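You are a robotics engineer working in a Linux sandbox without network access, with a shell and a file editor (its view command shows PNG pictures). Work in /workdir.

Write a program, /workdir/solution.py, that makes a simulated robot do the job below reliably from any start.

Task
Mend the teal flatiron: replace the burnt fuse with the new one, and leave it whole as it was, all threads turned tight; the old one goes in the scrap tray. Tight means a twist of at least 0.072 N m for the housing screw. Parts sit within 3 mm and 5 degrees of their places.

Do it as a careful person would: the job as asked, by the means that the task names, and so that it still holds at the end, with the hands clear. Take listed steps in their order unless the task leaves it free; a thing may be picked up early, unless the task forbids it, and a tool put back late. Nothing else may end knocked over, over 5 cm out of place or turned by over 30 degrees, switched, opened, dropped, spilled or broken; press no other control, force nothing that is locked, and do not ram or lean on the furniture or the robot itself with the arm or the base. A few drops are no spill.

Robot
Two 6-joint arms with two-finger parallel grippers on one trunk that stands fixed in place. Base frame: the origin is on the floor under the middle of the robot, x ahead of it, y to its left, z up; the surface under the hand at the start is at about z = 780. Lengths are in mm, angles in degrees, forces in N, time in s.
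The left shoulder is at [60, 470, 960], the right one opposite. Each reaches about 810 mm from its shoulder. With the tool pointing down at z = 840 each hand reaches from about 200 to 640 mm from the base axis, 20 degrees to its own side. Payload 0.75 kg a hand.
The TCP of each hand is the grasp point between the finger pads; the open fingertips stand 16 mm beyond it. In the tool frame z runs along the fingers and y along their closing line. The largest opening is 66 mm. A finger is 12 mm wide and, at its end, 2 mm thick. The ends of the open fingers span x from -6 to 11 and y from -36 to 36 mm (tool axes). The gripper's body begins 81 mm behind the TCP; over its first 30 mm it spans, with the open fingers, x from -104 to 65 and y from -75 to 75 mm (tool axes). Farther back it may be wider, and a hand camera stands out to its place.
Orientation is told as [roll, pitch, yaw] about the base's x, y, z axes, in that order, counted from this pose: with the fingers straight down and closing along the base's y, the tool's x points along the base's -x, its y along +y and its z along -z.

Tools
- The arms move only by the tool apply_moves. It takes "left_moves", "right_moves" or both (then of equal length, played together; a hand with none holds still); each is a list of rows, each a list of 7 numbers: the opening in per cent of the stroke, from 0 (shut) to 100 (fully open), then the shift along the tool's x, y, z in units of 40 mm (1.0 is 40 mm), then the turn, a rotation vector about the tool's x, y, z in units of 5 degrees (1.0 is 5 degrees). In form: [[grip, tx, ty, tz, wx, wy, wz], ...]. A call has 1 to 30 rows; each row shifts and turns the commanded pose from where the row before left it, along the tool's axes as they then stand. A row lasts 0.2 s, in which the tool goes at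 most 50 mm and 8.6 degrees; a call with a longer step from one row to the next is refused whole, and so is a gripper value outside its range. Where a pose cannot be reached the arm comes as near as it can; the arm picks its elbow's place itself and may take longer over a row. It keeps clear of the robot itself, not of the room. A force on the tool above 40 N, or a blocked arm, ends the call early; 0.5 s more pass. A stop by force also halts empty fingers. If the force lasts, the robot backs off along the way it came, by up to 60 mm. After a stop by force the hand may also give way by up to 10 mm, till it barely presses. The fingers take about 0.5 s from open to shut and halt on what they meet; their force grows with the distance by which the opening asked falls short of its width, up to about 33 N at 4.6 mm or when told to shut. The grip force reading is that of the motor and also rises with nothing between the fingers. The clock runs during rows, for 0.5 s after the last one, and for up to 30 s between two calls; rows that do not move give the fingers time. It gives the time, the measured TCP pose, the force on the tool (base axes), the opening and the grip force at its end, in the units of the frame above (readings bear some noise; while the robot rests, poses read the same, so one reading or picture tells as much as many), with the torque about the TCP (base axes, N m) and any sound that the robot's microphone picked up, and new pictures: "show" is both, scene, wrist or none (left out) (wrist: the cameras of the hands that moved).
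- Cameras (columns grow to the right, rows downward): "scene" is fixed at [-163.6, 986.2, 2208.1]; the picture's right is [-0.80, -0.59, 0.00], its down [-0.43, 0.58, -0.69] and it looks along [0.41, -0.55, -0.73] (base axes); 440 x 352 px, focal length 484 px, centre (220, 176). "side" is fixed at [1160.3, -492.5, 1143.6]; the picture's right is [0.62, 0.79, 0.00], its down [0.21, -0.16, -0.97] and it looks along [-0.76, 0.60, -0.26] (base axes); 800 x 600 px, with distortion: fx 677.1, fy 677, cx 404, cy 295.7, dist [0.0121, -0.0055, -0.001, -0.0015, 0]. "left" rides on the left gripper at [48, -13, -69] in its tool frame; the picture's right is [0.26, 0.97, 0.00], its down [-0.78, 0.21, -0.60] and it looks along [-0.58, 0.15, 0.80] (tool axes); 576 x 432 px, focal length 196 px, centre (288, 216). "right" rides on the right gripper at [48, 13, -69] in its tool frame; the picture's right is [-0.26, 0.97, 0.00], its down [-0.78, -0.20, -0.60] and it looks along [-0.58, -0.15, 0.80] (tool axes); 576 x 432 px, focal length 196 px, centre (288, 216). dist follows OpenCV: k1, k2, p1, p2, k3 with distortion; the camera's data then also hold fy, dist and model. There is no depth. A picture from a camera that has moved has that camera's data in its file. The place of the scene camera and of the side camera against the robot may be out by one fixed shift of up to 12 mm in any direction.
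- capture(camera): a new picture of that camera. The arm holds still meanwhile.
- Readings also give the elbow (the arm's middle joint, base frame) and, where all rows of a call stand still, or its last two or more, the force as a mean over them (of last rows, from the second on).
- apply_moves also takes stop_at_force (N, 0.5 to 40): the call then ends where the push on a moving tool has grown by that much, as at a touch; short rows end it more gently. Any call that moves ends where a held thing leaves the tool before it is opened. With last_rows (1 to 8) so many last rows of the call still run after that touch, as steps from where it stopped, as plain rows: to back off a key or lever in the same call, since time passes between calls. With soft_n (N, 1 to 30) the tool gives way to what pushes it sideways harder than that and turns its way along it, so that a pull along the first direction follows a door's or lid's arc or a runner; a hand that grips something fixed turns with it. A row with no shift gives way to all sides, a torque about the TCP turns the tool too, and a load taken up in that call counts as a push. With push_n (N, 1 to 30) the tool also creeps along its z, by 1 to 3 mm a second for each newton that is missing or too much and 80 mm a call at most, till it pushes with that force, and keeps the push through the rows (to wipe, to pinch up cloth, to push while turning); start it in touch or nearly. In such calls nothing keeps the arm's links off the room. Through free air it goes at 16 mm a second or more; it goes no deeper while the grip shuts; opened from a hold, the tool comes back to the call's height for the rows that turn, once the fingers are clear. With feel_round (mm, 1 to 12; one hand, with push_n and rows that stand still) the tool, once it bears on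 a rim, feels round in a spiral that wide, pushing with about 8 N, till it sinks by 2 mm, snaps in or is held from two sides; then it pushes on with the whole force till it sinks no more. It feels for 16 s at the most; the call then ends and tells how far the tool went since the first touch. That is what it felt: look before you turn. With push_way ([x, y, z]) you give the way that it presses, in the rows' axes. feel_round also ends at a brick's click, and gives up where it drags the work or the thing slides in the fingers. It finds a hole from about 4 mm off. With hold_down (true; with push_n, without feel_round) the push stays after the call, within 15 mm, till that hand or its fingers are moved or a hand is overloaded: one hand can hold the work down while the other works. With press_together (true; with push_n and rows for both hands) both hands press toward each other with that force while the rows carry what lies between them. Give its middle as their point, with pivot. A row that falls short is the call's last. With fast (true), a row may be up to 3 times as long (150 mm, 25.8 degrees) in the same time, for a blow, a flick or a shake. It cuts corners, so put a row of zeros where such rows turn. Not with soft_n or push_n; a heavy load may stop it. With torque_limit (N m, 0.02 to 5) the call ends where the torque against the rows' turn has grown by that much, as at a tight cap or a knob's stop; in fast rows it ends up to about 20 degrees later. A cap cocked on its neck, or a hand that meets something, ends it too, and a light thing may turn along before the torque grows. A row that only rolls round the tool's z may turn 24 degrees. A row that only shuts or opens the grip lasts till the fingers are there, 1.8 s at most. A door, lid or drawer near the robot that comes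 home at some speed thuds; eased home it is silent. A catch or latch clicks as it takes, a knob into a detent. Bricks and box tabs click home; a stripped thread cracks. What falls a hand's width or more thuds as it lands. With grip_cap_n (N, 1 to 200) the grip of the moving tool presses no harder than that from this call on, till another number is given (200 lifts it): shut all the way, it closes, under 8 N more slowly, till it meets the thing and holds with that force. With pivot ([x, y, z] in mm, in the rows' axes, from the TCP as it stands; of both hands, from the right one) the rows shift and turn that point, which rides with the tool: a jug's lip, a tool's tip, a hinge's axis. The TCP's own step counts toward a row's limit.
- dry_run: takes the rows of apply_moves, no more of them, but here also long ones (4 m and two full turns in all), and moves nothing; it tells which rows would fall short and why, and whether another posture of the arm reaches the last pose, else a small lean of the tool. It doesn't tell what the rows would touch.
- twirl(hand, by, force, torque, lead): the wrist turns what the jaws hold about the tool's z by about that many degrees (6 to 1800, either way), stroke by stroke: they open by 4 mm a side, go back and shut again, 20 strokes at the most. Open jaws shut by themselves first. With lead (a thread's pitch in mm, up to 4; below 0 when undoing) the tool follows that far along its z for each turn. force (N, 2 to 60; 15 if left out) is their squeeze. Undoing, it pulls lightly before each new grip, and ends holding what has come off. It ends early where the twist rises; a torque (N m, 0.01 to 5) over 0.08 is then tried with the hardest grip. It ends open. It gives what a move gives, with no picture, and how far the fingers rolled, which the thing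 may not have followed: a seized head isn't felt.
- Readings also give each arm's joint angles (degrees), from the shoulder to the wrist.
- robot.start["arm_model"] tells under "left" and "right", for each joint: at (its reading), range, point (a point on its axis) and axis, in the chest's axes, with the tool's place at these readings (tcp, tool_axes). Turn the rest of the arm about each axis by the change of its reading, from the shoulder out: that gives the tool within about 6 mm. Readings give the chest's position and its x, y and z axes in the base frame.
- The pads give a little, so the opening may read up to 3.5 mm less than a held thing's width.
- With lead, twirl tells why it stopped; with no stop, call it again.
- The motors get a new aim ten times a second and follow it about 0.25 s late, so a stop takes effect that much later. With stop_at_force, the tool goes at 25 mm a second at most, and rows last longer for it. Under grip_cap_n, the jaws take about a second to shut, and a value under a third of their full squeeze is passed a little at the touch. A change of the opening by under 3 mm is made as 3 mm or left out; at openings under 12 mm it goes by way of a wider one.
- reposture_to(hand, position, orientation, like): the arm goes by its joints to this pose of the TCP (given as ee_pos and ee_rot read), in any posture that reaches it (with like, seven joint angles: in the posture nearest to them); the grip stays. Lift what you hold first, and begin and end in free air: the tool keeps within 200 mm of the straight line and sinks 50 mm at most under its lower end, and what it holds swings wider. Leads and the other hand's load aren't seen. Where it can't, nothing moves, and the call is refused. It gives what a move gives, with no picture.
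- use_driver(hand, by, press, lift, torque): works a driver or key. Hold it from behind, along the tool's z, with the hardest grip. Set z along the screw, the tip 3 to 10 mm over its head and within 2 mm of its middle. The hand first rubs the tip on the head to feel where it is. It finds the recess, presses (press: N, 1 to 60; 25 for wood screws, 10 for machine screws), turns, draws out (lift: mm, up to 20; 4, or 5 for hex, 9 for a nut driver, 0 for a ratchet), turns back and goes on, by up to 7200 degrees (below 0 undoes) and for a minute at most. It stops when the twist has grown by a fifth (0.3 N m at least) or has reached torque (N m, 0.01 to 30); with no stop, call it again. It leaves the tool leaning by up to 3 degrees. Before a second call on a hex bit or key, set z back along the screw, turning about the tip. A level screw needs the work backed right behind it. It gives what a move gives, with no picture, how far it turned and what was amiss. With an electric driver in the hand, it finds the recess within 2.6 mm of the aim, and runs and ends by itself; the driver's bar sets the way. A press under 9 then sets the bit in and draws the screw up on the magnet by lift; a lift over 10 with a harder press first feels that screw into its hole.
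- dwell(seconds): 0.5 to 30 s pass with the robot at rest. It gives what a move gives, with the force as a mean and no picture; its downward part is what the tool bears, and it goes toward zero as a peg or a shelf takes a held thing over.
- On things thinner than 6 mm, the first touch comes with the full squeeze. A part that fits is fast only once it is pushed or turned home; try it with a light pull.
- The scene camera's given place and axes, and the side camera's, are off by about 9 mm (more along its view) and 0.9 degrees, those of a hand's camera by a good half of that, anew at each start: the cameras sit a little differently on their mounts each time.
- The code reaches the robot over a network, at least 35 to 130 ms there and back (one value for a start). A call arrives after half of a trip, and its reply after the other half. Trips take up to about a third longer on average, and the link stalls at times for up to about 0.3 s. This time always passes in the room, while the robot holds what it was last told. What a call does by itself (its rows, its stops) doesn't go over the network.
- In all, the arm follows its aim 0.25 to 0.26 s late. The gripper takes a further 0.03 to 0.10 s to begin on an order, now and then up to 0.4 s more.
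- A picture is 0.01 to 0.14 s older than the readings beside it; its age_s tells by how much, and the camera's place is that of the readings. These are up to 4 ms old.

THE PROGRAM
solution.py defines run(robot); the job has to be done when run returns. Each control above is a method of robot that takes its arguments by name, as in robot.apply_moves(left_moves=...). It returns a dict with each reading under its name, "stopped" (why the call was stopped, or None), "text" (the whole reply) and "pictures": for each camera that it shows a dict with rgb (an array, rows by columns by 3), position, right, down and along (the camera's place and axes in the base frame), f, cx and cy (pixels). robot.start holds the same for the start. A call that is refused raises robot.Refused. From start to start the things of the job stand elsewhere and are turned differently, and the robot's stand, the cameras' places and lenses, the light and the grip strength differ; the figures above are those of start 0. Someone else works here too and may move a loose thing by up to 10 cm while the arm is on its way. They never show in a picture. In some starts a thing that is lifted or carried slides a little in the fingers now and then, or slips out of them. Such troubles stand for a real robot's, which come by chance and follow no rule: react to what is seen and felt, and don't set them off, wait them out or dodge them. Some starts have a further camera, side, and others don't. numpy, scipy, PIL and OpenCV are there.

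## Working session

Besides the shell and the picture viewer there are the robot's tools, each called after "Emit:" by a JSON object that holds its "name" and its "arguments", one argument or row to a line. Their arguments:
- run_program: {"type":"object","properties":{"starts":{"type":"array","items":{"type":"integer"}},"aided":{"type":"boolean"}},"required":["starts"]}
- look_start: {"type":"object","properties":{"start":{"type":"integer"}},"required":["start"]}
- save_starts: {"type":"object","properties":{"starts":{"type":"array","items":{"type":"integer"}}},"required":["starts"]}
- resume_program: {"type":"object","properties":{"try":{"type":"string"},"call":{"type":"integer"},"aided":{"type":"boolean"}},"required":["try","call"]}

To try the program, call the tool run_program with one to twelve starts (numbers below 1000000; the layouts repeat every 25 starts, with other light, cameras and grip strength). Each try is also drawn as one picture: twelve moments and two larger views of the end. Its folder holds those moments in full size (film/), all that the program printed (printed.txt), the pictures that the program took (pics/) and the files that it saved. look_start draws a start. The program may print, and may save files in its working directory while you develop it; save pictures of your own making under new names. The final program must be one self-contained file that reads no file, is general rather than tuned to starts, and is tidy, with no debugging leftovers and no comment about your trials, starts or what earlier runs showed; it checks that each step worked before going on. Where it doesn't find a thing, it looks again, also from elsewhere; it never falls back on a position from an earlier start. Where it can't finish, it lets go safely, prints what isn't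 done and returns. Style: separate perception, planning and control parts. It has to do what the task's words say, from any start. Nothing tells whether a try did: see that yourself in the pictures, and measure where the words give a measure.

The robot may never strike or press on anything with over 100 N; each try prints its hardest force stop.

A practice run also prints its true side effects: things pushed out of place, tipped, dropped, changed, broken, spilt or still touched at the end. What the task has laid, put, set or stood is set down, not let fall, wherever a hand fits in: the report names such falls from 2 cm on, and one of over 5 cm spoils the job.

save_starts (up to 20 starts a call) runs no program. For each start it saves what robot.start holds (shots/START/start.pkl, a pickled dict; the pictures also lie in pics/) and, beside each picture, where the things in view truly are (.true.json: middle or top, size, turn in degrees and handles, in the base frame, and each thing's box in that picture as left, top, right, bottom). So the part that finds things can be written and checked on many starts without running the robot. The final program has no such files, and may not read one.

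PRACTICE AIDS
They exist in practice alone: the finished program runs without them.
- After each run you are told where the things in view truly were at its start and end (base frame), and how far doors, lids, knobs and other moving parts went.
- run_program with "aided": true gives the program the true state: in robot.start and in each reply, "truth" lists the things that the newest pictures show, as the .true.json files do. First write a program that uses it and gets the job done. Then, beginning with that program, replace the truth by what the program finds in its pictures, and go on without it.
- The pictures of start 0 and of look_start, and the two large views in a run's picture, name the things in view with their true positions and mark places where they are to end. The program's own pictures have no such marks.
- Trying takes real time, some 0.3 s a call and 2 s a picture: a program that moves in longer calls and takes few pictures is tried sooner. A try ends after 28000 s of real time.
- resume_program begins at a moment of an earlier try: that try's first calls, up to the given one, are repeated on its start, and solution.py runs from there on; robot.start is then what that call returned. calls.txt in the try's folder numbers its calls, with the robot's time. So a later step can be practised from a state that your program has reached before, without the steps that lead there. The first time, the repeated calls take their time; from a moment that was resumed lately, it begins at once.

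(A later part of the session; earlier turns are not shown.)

Emit:
{"name": "run_program", "arguments": {
  "starts": [100,101,102,103,104,105,108,110,112,116,117,122],
  "aided": true
}}

```text
start 100: the program ran to its end; ended at 3016 s after 1843 calls; force stops 0; side effects: none; picture: runs/057_start100/film.png
truly, at the start (base frame, mm): black skirt middle [455.0, 33.0, 818.0], turned 90.0 degrees; teal housing middle [454.0, 32.0, 874.0], turned 90.0 degrees; new fuse middle [529.0, -142.0, 800.0], turned 84.0 degrees; housing screw middle [455.0, 114.0, 850.0], turned 90.0 degrees; red steam needle middle [455.0, 87.0, 841.0], turned 90.0 degrees; white heel rest middle [455.0, -84.0, 856.0], turned 90.0 degrees; scrap top [515.0, -290.0, 797.0], turned -90.0 degrees; grey soleplate middle [455.0, 18.0, 822.0], turned 90.0 degrees; cross screwdriver middle [400.0, -250.0, 808.0], turned -90.0 degrees; iron job board middle [515.0, 20.0, 791.0], turned -90.0 degrees; scrap tray middle [515.0, -290.0, 804.0], turned -90.0 degrees
truly, at the end (base frame, mm): black skirt middle [456.0, 33.0, 818.0], turned 90.0 degrees; teal housing middle [456.0, 32.0, 874.0], turned 91.0 degrees; new fuse middle [456.0, -39.0, 812.0], turned 90.0 degrees; housing screw middle [456.0, 113.0, 850.0], turned 7.0 degrees; red steam needle middle [456.0, 86.0, 843.0], turned 27.0 degrees; white heel rest middle [592.0, -307.0, 837.0], turned 0.0 degrees; burnt fuse middle [513.0, -289.0, 804.0], turned 90.0 degrees; scrap top [514.0, -290.0, 797.0], turned -90.0 degrees; cross screwdriver middle [399.0, -250.0, 808.0], turned -90.0 degrees; scrap tray middle [514.0, -290.0, 804.0], turned -90.0 degrees
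truly, parts that move: steel terminal screw turns from 0 (shut) to 1080 (open) degrees: -0 at the start, -0 to -0 on the way, -0 at the end; brass terminal screw turns from 0 (shut) to 1080 (open) degrees: 360 at the start, 360 to 360 on the way, 360 at the end; bit case lid turns from 0 (shut) to 165 (open) degrees: -0 at the start, -0 to -0 on the way, -0 at the end; large fibre router front antenna turns from 4 (shut) to 95 (open) degrees: 4.4 at the start, 4.4 to 4.4 on the way, 4.4 at the end
Stopped: the rear screw is not where it was
Not done: turn the rear screw tight; push the needle home; put the heel rest on

start 101: the program ran to its end; ended at 1476 s after 906 calls; force stops 0; side effects: none; picture: runs/057_start101/film.png
truly, at the start (base frame, mm): black skirt middle [405.0, -17.0, 818.0], turned 90.0 degrees; teal housing middle [404.0, -18.0, 874.0], turned 90.0 degrees; new fuse middle [512.0, -81.0, 800.0], turned 144.0 degrees; housing screw middle [405.0, 64.0, 850.0], turned 90.0 degrees; red steam needle middle [405.0, 37.0, 841.0], turned 90.0 degrees; white heel rest middle [405.0, -134.0, 856.0], turned 90.0 degrees; scrap top [465.0, -340.0, 797.0], turned -90.0 degrees; grey soleplate middle [405.0, -32.0, 822.0], turned 90.0 degrees; cross screwdriver middle [350.0, -300.0, 808.0], turned -90.0 degrees; iron job board middle [465.0, -30.0, 791.0], turned -90.0 degrees; scrap tray middle [465.0, -340.0, 804.0], turned -90.0 degrees
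truly, at the end (base frame, mm): black skirt middle [404.0, -15.0, 818.0], turned 91.0 degrees; pale blue tank middle [471.0, 133.0, 806.0], turned 121.0 degrees; teal housing middle [353.0, 251.0, 845.0], turned -90.0 degrees; new fuse middle [513.0, -81.0, 800.0], turned 144.0 degrees; housing screw middle [352.0, 171.0, 821.0], turned 107.0 degrees; red steam needle middle [352.0, 198.0, 821.0], turned 92.0 degrees; white heel rest middle [384.0, -357.0, 835.0], turned 0.0 degrees; scrap top [466.0, -340.0, 797.0], turned -90.0 degrees; cross screwdriver middle [351.0, -300.0, 808.0], turned -90.0 degrees; scrap tray middle [465.0, -340.0, 804.0], turned -90.0 degrees; plastic cup middle [630.0, 570.0, 830.0], turned -90.0 degrees
Stopped: no room for the skirt
Not done: take the skirt off; put the burnt fuse in the scrap tray; fit the new fuse; put the skirt on; put the tank on; put the housing on; turn the nose screw tight; turn the rear screw tight; push the needle home; put the heel rest on

start 102: the program ran to its end; ended at 82 s after 34 calls; force stops 0; side effects: none; picture: runs/057_start102/film.png
truly, at the start (base frame, mm): black skirt middle [355.0, -17.0, 818.0], turned 90.0 degrees; teal housing middle [354.0, -18.0, 874.0], turned 90.0 degrees; new fuse middle [453.0, -34.0, 800.0], turned 80.0 degrees; housing screw middle [355.0, 64.0, 850.0], turned 90.0 degrees; red steam needle middle [355.0, 37.0, 841.0], turned 90.0 degrees; white heel rest middle [354.0, -134.0, 856.0], turned 90.0 degrees; scrap top [379.0, -319.0, 797.0], turned 92.0 degrees; grey soleplate middle [355.0, -32.0, 822.0], turned 90.0 degrees; iron job board middle [415.0, -30.0, 791.0], turned -90.0 degrees; cross screwdriver middle [300.0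, -300.0, 808.0], turned -90.0 degrees; scrap tray middle [379.0, -319.0, 804.0], turned 92.0 degrees; iron leaflet middle [695.0, 250.0, 913.0], turned -90.0 degrees
truly, at the end (base frame, mm): black skirt middle [355.0, -17.0, 818.0], turned 90.0 degrees; teal housing middle [354.0, -18.0, 874.0], turned 90.0 degrees; new fuse middle [453.0, -34.0, 800.0], turned 80.0 degrees; housing screw middle [355.0, 64.0, 850.0], turned 90.0 degrees; red steam needle middle [355.0, 37.0, 841.0], turned 90.0 degrees; white heel rest middle [354.0, -134.0, 856.0], turned 90.0 degrees; scrap top [379.0, -319.0, 797.0], turned 92.0 degrees; scrap tray middle [379.0, -319.0, 804.0], turned 92.0 degrees; cross screwdriver middle [300.0, -300.0, 808.0], turned -90.0 degrees; plastic cup middle [580.0, 570.0, 830.0], turned -90.0 degrees
truly, parts that move: large fibre router front antenna turns from 4 (shut) to 95 (open) degrees: 4.4 at the start, 4.4 to 4.4 on the way, 4.4 at the end
Stopped: the iron is nowhere to be seen
Not done: find the iron, the new fuse and the scrap tray; take the heel rest off; free the needle; undo the nose screw; undo the rear screw; take the housing off; take the tank off; take the skirt off; put the burnt fuse in the scrap tray; fit the new fuse; put the skirt on; put the tank on; put the housing on; turn the nose screw tight; turn the rear screw tight; push the needle home; put the heel rest on

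start 103: the program ran to its end; ended at 1814 s after 1128 calls; force stops 0; side effects: none; picture: runs/057_start103/film.png
truly, at the start (base frame, mm): black skirt middle [455.0, 84.0, 818.0], turned 90.0 degrees; teal housing middle [454.0, 83.0, 874.0], turned 90.0 degrees; new fuse middle [551.0, 77.0, 800.0], turned 99.0 degrees; housing screw middle [455.0, 164.0, 850.0], turned 90.0 degrees; red steam needle middle [455.0, 137.0, 841.0], turned 90.0 degrees; white heel rest middle [455.0, -34.0, 856.0], turned 90.0 degrees; scrap top [499.0, -190.0, 797.0], turned 82.0 degrees; cross screwdriver middle [400.0, -200.0, 808.0], turned -90.0 degrees; grey soleplate middle [455.0, 69.0, 822.0], turned 90.0 degrees; scrap tray middle [499.0, -190.0, 804.0], turned 82.0 degrees; iron job board middle [515.0, 70.0, 791.0], turned -90.0 degrees
truly, at the end (base frame, mm): black skirt middle [455.0, 91.0, 818.0], turned 90.0 degrees; pale blue tank middle [443.0, 321.0, 806.0], turned 0.0 degrees; teal housing middle [563.0, 410.0, 846.0], turned 180.0 degrees; new fuse middle [551.0, 78.0, 800.0], turned 99.0 degrees; housing screw middle [482.0, 411.0, 822.0], turned 33.0 degrees; red steam needle middle [508.0, 409.0, 826.0], turned 155.0 degrees; white heel rest middle [475.0, -278.0, 836.0], turned 90.0 degrees; scrap top [499.0, -190.0, 797.0], turned 82.0 degrees; cross screwdriver middle [400.0, -200.0, 808.0], turned -90.0 degrees
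truly, parts that move: large fibre router front antenna turns from 4 (shut) to 95 (open) degrees: 4.4 at the start, 4.4 to 4.4 on the way, 4.4 at the end
Stopped: no room for the skirt
Not done: take the skirt off; put the burnt fuse in the scrap tray; fit the new fuse; put the skirt on; put the tank on; put the housing on; turn the nose screw tight; turn the rear screw tight; push the needle home; put the heel rest on

start 104: the program ran to its end; ended at 3018 s after 2001 calls; force stops 1, the hardest at 40 N; side effects: ti housing is still touched; picture: runs/057_start104/film.png
truly, at the start (base frame, mm): black skirt middle [405.0, 33.0, 818.0], turned 90.0 degrees; teal housing middle [404.0, 32.0, 874.0], turned 90.0 degrees; new fuse middle [516.0, -17.0, 800.0], turned -167.0 degrees; housing screw middle [405.0, 114.0, 850.0], turned 90.0 degrees; red steam needle middle [405.0, 87.0, 841.0], turned 90.0 degrees; white heel rest middle [405.0, -84.0, 856.0], turned 90.0 degrees; scrap top [460.0, -260.0, 797.0], turned 165.0 degrees; grey soleplate middle [405.0, 18.0, 822.0], turned 90.0 degrees; iron job board middle [465.0, 20.0, 791.0], turned -90.0 degrees; cross screwdriver middle [350.0, -250.0, 808.0], turned -90.0 degrees; scrap tray middle [460.0, -260.0, 804.0], turned 165.0 degrees
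truly, at the end (base frame, mm): black skirt middle [405.0, 33.0, 818.0], turned 90.0 degrees; teal housing middle [404.0, 32.0, 874.0], turned 91.0 degrees; new fuse middle [404.0, -39.0, 812.0], turned -90.0 degrees; housing screw middle [404.0, -76.0, 850.0], turned 20.0 degrees; housing screw middle [404.0, 113.0, 850.0], turned 14.0 degrees; red steam needle middle [404.0, 86.0, 843.0], turned -50.0 degrees; white heel rest middle [434.0, -158.0, 836.0], turned 60.0 degrees; scrap top [461.0, -260.0, 797.0], turned 165.0 degrees; grey soleplate middle [404.0, 18.0, 822.0], turned 90.0 degrees; iron job board middle [466.0, 20.0, 791.0], turned -90.0 degrees; cross screwdriver middle [351.0, -250.0, 808.0], turned -90.0 degrees; scrap tray middle [461.0, -260.0, 804.0], turned 165.0 degrees; plastic cup middle [630.0, 620.0, 830.0], turned -90.0 degrees; red steam seal middle [833.0, -138.0, 809.0], turned -90.0 degrees
truly, parts that move: large fibre router front antenna turns from 4 (shut) to 95 (open) degrees: 4.4 at the start, 4.4 to 4.4 on the way, 4.4 at the end

start 105: the program ran to its end; ended at 1067 s after 588 calls; force stops 0; side effects: none; picture: runs/057_start105/film.png
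truly, at the start (base frame, mm): black skirt middle [355.0, 133.0, 818.0], turned 90.0 degrees; teal housing middle [354.0, 132.0, 874.0], turned 90.0 degrees; new fuse middle [461.0, -13.0, 800.0], turned -53.0 degrees; housing screw middle [355.0, 214.0, 850.0], turned 90.0 degrees; red steam needle middle [355.0, 187.0, 841.0], turned 90.0 degrees; white heel rest middle [355.0, 16.0, 856.0], turned 90.0 degrees; scrap top [415.0, -190.0, 797.0], turned -90.0 degrees; grey soleplate middle [355.0, 118.0, 822.0], turned 90.0 degrees; iron job board middle [415.0, 120.0, 791.0], turned -90.0 degrees; cross screwdriver middle [300.0, -150.0, 808.0], turned -90.0 degrees; scrap tray middle [415.0, -190.0, 804.0], turned -90.0 degrees; iron leaflet middle [695.0, 400.0, 913.0], turned -90.0 degrees
truly, at the end (base frame, mm): black skirt middle [360.0, 130.0, 818.0], turned 90.0 degrees; teal housing middle [359.0, 129.0, 874.0], turned 90.0 degrees; new fuse middle [464.0, -15.0, 800.0], turned -53.0 degrees; housing screw middle [360.0, 22.0, 855.0], turned 169.0 degrees; housing screw middle [359.0, 210.0, 855.0], turned -163.0 degrees; red steam needle middle [359.0, 183.0, 843.0], turned -49.0 degrees; white heel rest middle [335.0, -220.0, 841.0], turned 63.0 degrees; scrap top [418.0, -192.0, 797.0], turned -90.0 degrees; grey soleplate middle [359.0, 115.0, 822.0], turned 90.0 degrees; iron job board middle [418.0, 117.0, 791.0], turned -90.0 degrees; cross screwdriver middle [304.0, -153.0, 808.0], turned -90.0 degrees; scrap tray middle [418.0, -192.0, 804.0], turned -90.0 degrees; red steam seal middle [783.0, -38.0, 809.0], turned -90.0 degrees
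truly, parts that move: bit case lid turns from 0 (shut) to 165 (open) degrees: -0 at the start, -0 to -0 on the way, -0 at the end
Stopped: no clear way for the left hand
Not done: take the housing off; take the tank off; take the skirt off; put the burnt fuse in the scrap tray; fit the new fuse; put the skirt on; put the tank on; put the housing on; turn the nose screw tight; turn the rear screw tight; push the needle home; put the heel rest on
The hands are not at rest: no clear way for the left hand

start 108: the program ran to its end; ended at 1848 s after 954 calls; force stops 0; side effects: none; picture: runs/057_start108/film.png
truly, at the start (base frame, mm): black skirt middle [505.0, 133.0, 818.0], turned 90.0 degrees; teal housing middle [504.0, 132.0, 874.0], turned 90.0 degrees; new fuse middle [417.0, 10.0, 799.0], turned -168.0 degrees; housing screw middle [505.0, 214.0, 850.0], turned 90.0 degrees; red steam needle middle [505.0, 187.0, 841.0], turned 90.0 degrees; white heel rest middle [505.0, 16.0, 856.0], turned 90.0 degrees; scrap top [553.0, -156.0, 797.0], turned -23.0 degrees; cross screwdriver middle [450.0, -150.0, 808.0], turned -90.0 degrees; scrap tray middle [553.0, -156.0, 804.0], turned -23.0 degrees; grey soleplate middle [505.0, 118.0, 822.0], turned 90.0 degrees; iron job board middle [565.0, 120.0, 791.0], turned -90.0 degrees
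truly, at the end (base frame, mm): black skirt middle [504.0, 134.0, 818.0], turned 91.0 degrees; pale blue tank middle [633.0, 251.0, 807.0], turned 31.0 degrees; teal housing middle [613.0, 461.0, 846.0], turned 180.0 degrees; new fuse middle [417.0, 10.0, 799.0], turned -168.0 degrees; housing screw middle [533.0, 462.0, 822.0], turned 169.0 degrees; red steam needle middle [560.0, 462.0, 821.0], turned -120.0 degrees; white heel rest middle [663.0, -230.0, 837.0], turned 90.0 degrees; scrap top [553.0, -156.0, 797.0], turned -23.0 degrees
truly, parts that move: steel terminal screw turns from 0 (shut) to 1080 (open) degrees: -0 at the start, -0 to -0 on the way, -0 at the end; brass terminal screw turns from 0 (shut) to 1080 (open) degrees: 360 at the start, 360 to 360 on the way, 360 at the end; skirt's neutral contact slides from 0 (shut) to 2 (open) mm: -0 at the start, -0 to -0 on the way, -0 at the end; large fibre router front antenna turns from 4 (shut) to 95 (open) degrees: 4.4 at the start, 4.4 to 4.4 on the way, 4.4 at the end
Stopped: no room for the skirt
Not done: take the skirt off; put the burnt fuse in the scrap tray; fit the new fuse; put the skirt on; put the tank on; put the housing on; turn the nose screw tight; turn the rear screw tight; push the needle home; put the heel rest on

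start 110: the program ran to its end; ended at 2195 s after 1457 calls; force stops 0; side effects: none; picture: runs/057_start110/film.png
truly, at the start (base frame, mm): black skirt middle [355.0, 33.0, 818.0], turned 90.0 degrees; teal housing middle [354.0, 32.0, 874.0], turned 90.0 degrees; new fuse middle [460.0, -78.0, 800.0], turned 127.0 degrees; housing screw middle [355.0, 114.0, 850.0], turned 90.0 degrees; red steam needle middle [355.0, 87.0, 841.0], turned 90.0 degrees; white heel rest middle [355.0, -84.0, 856.0], turned 90.0 degrees; scrap top [425.0, -255.0, 797.0], turned -158.0 degrees; grey soleplate middle [355.0, 18.0, 822.0], turned 90.0 degrees; cross screwdriver middle [300.0, -250.0, 808.0], turned -90.0 degrees; iron job board middle [415.0, 20.0, 791.0], turned -90.0 degrees; scrap tray middle [425.0, -255.0, 804.0], turned -158.0 degrees
truly, at the end (base frame, mm): black skirt middle [355.0, 39.0, 818.0], turned 91.0 degrees; teal housing middle [354.0, 39.0, 874.0], turned 91.0 degrees; new fuse middle [357.0, -32.0, 812.0], turned 91.0 degrees; housing screw middle [312.0, 144.0, 796.0], turned -77.0 degrees; red steam needle middle [354.0, 93.0, 843.0], turned -126.0 degrees; white heel rest middle [511.0, -328.0, 837.0], turned -90.0 degrees; burnt fuse middle [424.0, -254.0, 804.0], turned 22.0 degrees; scrap top [425.0, -255.0, 797.0], turned -158.0 degrees; cross screwdriver middle [300.0, -250.0, 808.0], turned -90.0 degrees; scrap tray middle [425.0, -255.0, 804.0], turned -158.0 degrees; plastic cup middle [580.0, 620.0, 830.0], turned -90.0 degrees
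truly, parts that move: bit case lid turns from 0 (shut) to 165 (open) degrees: -0 at the start, -0 to -0 on the way, -0 at the end; large fibre router front antenna turns from 4 (shut) to 95 (open) degrees: 4.4 at the start, 4.4 to 4.4 on the way, 4.4 at the end
Stopped: the fingers do not get the nose screw
Not done: turn the nose screw tight; turn the rear screw tight; push the needle home; put the heel rest on

start 112: the program ran to its end; ended at 3099 s after 2042 calls; force stops 0; side effects: ti housing is still touched; picture: runs/057_start112/film.png
truly, at the start (base frame, mm): black skirt middle [405.0, 133.0, 818.0], turned 90.0 degrees; teal housing middle [404.0, 132.0, 874.0], turned 90.0 degrees; new fuse middle [311.0, 73.0, 799.0], turned 140.0 degrees; housing screw middle [405.0, 214.0, 850.0], turned 90.0 degrees; red steam needle middle [405.0, 187.0, 841.0], turned 90.0 degrees; white heel rest middle [405.0, 16.0, 856.0], turned 90.0 degrees; scrap top [465.0, -190.0, 797.0], turned -90.0 degrees; cross screwdriver middle [350.0, -150.0, 808.0], turned -90.0 degrees; scrap tray middle [465.0, -190.0, 804.0], turned -90.0 degrees; grey soleplate middle [405.0, 118.0, 822.0], turned 90.0 degrees; iron job board middle [465.0, 120.0, 791.0], turned -90.0 degrees
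truly, at the end (base frame, mm): black skirt middle [407.0, 141.0, 818.0], turned 90.0 degrees; teal housing middle [406.0, 140.0, 874.0], turned 90.0 degrees; new fuse middle [406.0, 70.0, 812.0], turned 90.0 degrees; housing screw middle [406.0, 222.0, 850.0], turned 118.0 degrees; red steam needle middle [406.0, 195.0, 843.0], turned 31.0 degrees; white heel rest middle [383.0, -206.0, 835.0], turned -1.0 degrees; burnt fuse middle [465.0, -187.0, 804.0], turned 90.0 degrees; scrap top [466.0, -189.0, 797.0], turned -90.0 degrees; grey soleplate middle [406.0, 126.0, 822.0], turned 90.0 degrees; iron job board middle [466.0, 121.0, 791.0], turned -90.0 degrees; cross screwdriver middle [350.0, -149.0, 808.0], turned -91.0 degrees; iron leaflet middle [745.0, 400.0, 913.0], turned -90.0 degrees; scrap tray middle [466.0, -189.0, 804.0], turned -90.0 degrees
truly, parts that move: large fibre router front antenna turns from 4 (shut) to 95 (open) degrees: 4.4 at the start, 4.4 to 4.4 on the way, 4.4 at the end; bit case lid turns from 0 (shut) to 165 (open) degrees: -0 at the start, -0 to -0 on the way, -0 at the end

start 116: the program ran to its end; ended at 1000 s after 548 calls; force stops 0; side effects: ti sole was pushed out of place; ti housing is still touched; picture: runs/057_start116/film.png
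truly, at the start (base frame, mm): black skirt middle [405.0, 83.0, 818.0], turned 90.0 degrees; teal housing middle [404.0, 82.0, 874.0], turned 90.0 degrees; new fuse middle [455.0, -139.0, 800.0], turned 103.0 degrees; housing screw middle [405.0, 164.0, 850.0], turned 90.0 degrees; red steam needle middle [405.0, 137.0, 841.0], turned 90.0 degrees; white heel rest middle [405.0, -34.0, 856.0], turned 90.0 degrees; scrap top [465.0, -240.0, 797.0], turned -90.0 degrees; cross screwdriver middle [350.0, -200.0, 808.0], turned -90.0 degrees; grey soleplate middle [405.0, 68.0, 822.0], turned 90.0 degrees; iron job board middle [465.0, 70.0, 791.0], turned -90.0 degrees; scrap tray middle [465.0, -240.0, 804.0], turned -90.0 degrees; iron leaflet middle [745.0, 350.0, 913.0], turned -90.0 degrees
truly, at the end (base frame, mm): black skirt middle [477.0, 229.0, 843.0], turned 118.0 degrees; teal housing middle [488.0, 216.0, 914.0], turned 119.0 degrees; new fuse middle [456.0, -139.0, 800.0], turned 103.0 degrees; housing screw middle [448.0, 287.0, 895.0], turned 130.0 degrees; red steam needle middle [460.0, 267.0, 890.0], turned 122.0 degrees; white heel rest middle [565.0, -57.0, 837.0], turned 90.0 degrees; scrap top [466.0, -240.0, 797.0], turned -90.0 degrees; grey soleplate middle [483.0, 217.0, 847.0], turned 118.0 degrees; iron job board middle [466.0, 70.0, 791.0], turned -90.0 degrees; iron leaflet middle [745.0, 350.0, 913.0], turned -90.0 degrees; scrap tray middle [466.0, -240.0, 804.0], turned -90.0 degrees; cross screwdriver middle [351.0, -200.0, 808.0], turned -90.0 degrees; large fibre router front antenna middle [914.0, 221.0, 838.0], turned to 4.4 degrees (shut 4.0, open 95.0)
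truly, parts that move: bit case lid turns from 0 (shut) to 165 (open) degrees: -0 at the start, -0 to -0 on the way, -0 at the end; large fibre router front antenna turns from 4 (shut) to 95 (open) degrees: 4.4 at the start, 4.4 to 4.4 on the way, 4.4 at the end
Stopped: the spot for the housing is taken
Not done: take the housing off; take the tank off; take the skirt off; put the burnt fuse in the scrap tray; fit the new fuse; put the skirt on; put the tank on; put the housing on; turn the nose screw tight; turn the rear screw tight; push the needle home; put the heel rest on
The hands are not at rest: the spot for the housing is taken

start 117: the program ran to its end; ended at 1532 s after 798 calls; force stops 0; side effects: none; picture: runs/057_start117/film.png
truly, at the start (base frame, mm): black skirt middle [455.0, 133.0, 818.0], turned 90.0 degrees; teal housing middle [454.0, 132.0, 874.0], turned 90.0 degrees; new fuse middle [441.0, -44.0, 799.0], turned -170.0 degrees; housing screw middle [455.0, 214.0, 850.0], turned 90.0 degrees; red steam needle middle [455.0, 187.0, 841.0], turned 90.0 degrees; white heel rest middle [455.0, 16.0, 856.0], turned 90.0 degrees; scrap top [538.0, -161.0, 798.0], turned -31.0 degrees; cross screwdriver middle [400.0, -150.0, 808.0], turned -90.0 degrees; scrap tray middle [538.0, -161.0, 805.0], turned -31.0 degrees; grey soleplate middle [455.0, 118.0, 822.0], turned 90.0 degrees; iron job board middle [515.0, 120.0, 791.0], turned -90.0 degrees
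truly, at the end (base frame, mm): black skirt middle [562.0, 332.0, 811.0], turned 0.0 degrees; pale blue tank middle [573.0, 172.0, 807.0], turned 120.0 degrees; teal housing middle [562.0, 463.0, 846.0], turned 180.0 degrees; new fuse middle [443.0, -45.0, 799.0], turned -170.0 degrees; housing screw middle [482.0, 464.0, 822.0], turned -36.0 degrees; red steam needle middle [507.0, 463.0, 826.0], turned -62.0 degrees; white heel rest middle [475.0, -228.0, 836.0], turned 90.0 degrees; burnt fuse middle [456.0, 63.0, 812.0], turned 90.0 degrees; scrap top [540.0, -162.0, 798.0], turned -31.0 degrees
truly, parts that move: steel terminal screw turns from 0 (shut) to 1080 (open) degrees: -0 at the start, -0 to -0 on the way, -0 at the end; large fibre router front antenna turns from 4 (shut) to 95 (open) degrees: 4.4 at the start, 4.4 to 4.4 on the way, 4.4 at the end; bit case lid turns from 0 (shut) to 165 (open) degrees: -0 at the start, -0 to -0 on the way, -0 at the end
Stopped: the iron is not where it was
Not done: put the burnt fuse in the scrap tray; fit the new fuse; put the skirt on; put the tank on; put the housing on; turn the nose screw tight; turn the rear screw tight; push the needle home; put the heel rest on

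start 122: the program ran to its end; ended at 1837 s after 945 calls; force stops 0; side effects: none; picture: runs/057_start122/film.png
truly, at the start (base frame, mm): black skirt middle [505.0, 183.0, 818.0], turned 90.0 degrees; teal housing middle [504.0, 182.0, 874.0], turned 90.0 degrees; new fuse middle [413.0, 108.0, 799.0], turned -14.0 degrees; housing screw middle [505.0, 264.0, 850.0], turned 90.0 degrees; red steam needle middle [505.0, 237.0, 841.0], turned 90.0 degrees; white heel rest middle [505.0, 66.0, 856.0], turned 90.0 degrees; scrap top [565.0, -140.0, 797.0], turned -90.0 degrees; cross screwdriver middle [450.0, -100.0, 808.0], turned -90.0 degrees; scrap tray middle [565.0, -140.0, 804.0], turned -90.0 degrees; grey soleplate middle [505.0, 168.0, 822.0], turned 90.0 degrees; iron job board middle [565.0, 170.0, 791.0], turned -90.0 degrees
truly, at the end (base frame, mm): black skirt middle [594.0, 442.0, 811.0], turned -120.0 degrees; pale blue tank middle [653.0, 331.0, 807.0], turned 60.0 degrees; teal housing middle [452.0, 453.0, 845.0], turned -90.0 degrees; new fuse middle [413.0, 108.0, 799.0], turned -14.0 degrees; housing screw middle [452.0, 371.0, 821.0], turned -25.0 degrees; red steam needle middle [452.0, 397.0, 825.0], turned -35.0 degrees; white heel rest middle [664.0, 182.0, 837.0], turned 90.0 degrees; burnt fuse middle [505.0, 113.0, 812.0], turned 91.0 degrees; scrap top [565.0, -140.0, 797.0], turned -90.0 degrees
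truly, parts that move: bit case lid turns from 0 (shut) to 165 (open) degrees: -0 at the start, -0 to -0 on the way, -0 at the end; large fibre router front antenna turns from 4 (shut) to 95 (open) degrees: 4.4 at the start, 4.4 to 4.4 on the way, 4.4 at the end
Stopped: the fingers did not get hold
Not done: put the burnt fuse in the scrap tray; fit the new fuse; put the skirt on; put the tank on; put the housing on; turn the nose screw tight; turn the rear screw tight; push the needle home; put the heel rest on
```

```bash
cd /workdir; ls; ls runs | tail -20; wc -l src/*
```

```text
__pycache__
bak
data
dev
mock
pics
runs
shots
solution.py
src
start0
v
055_start55
055_start58
055_start60
055_start62
055_start66
055_start67
055_start72
056_start55
057_start100
057_start101
057_start102
057_start103
057_start104
057_start105
057_start108
057_start110
057_start112
057_start116
057_start117
057_start122
  127 src/a_geometry.py
   43 src/b_calib.py
  189 src/c_shapes.py
  428 src/c_vision.py
  416 src/d_plan.py
  193 src/e_arm.py
  622 src/f_job.py
 2018 total
```

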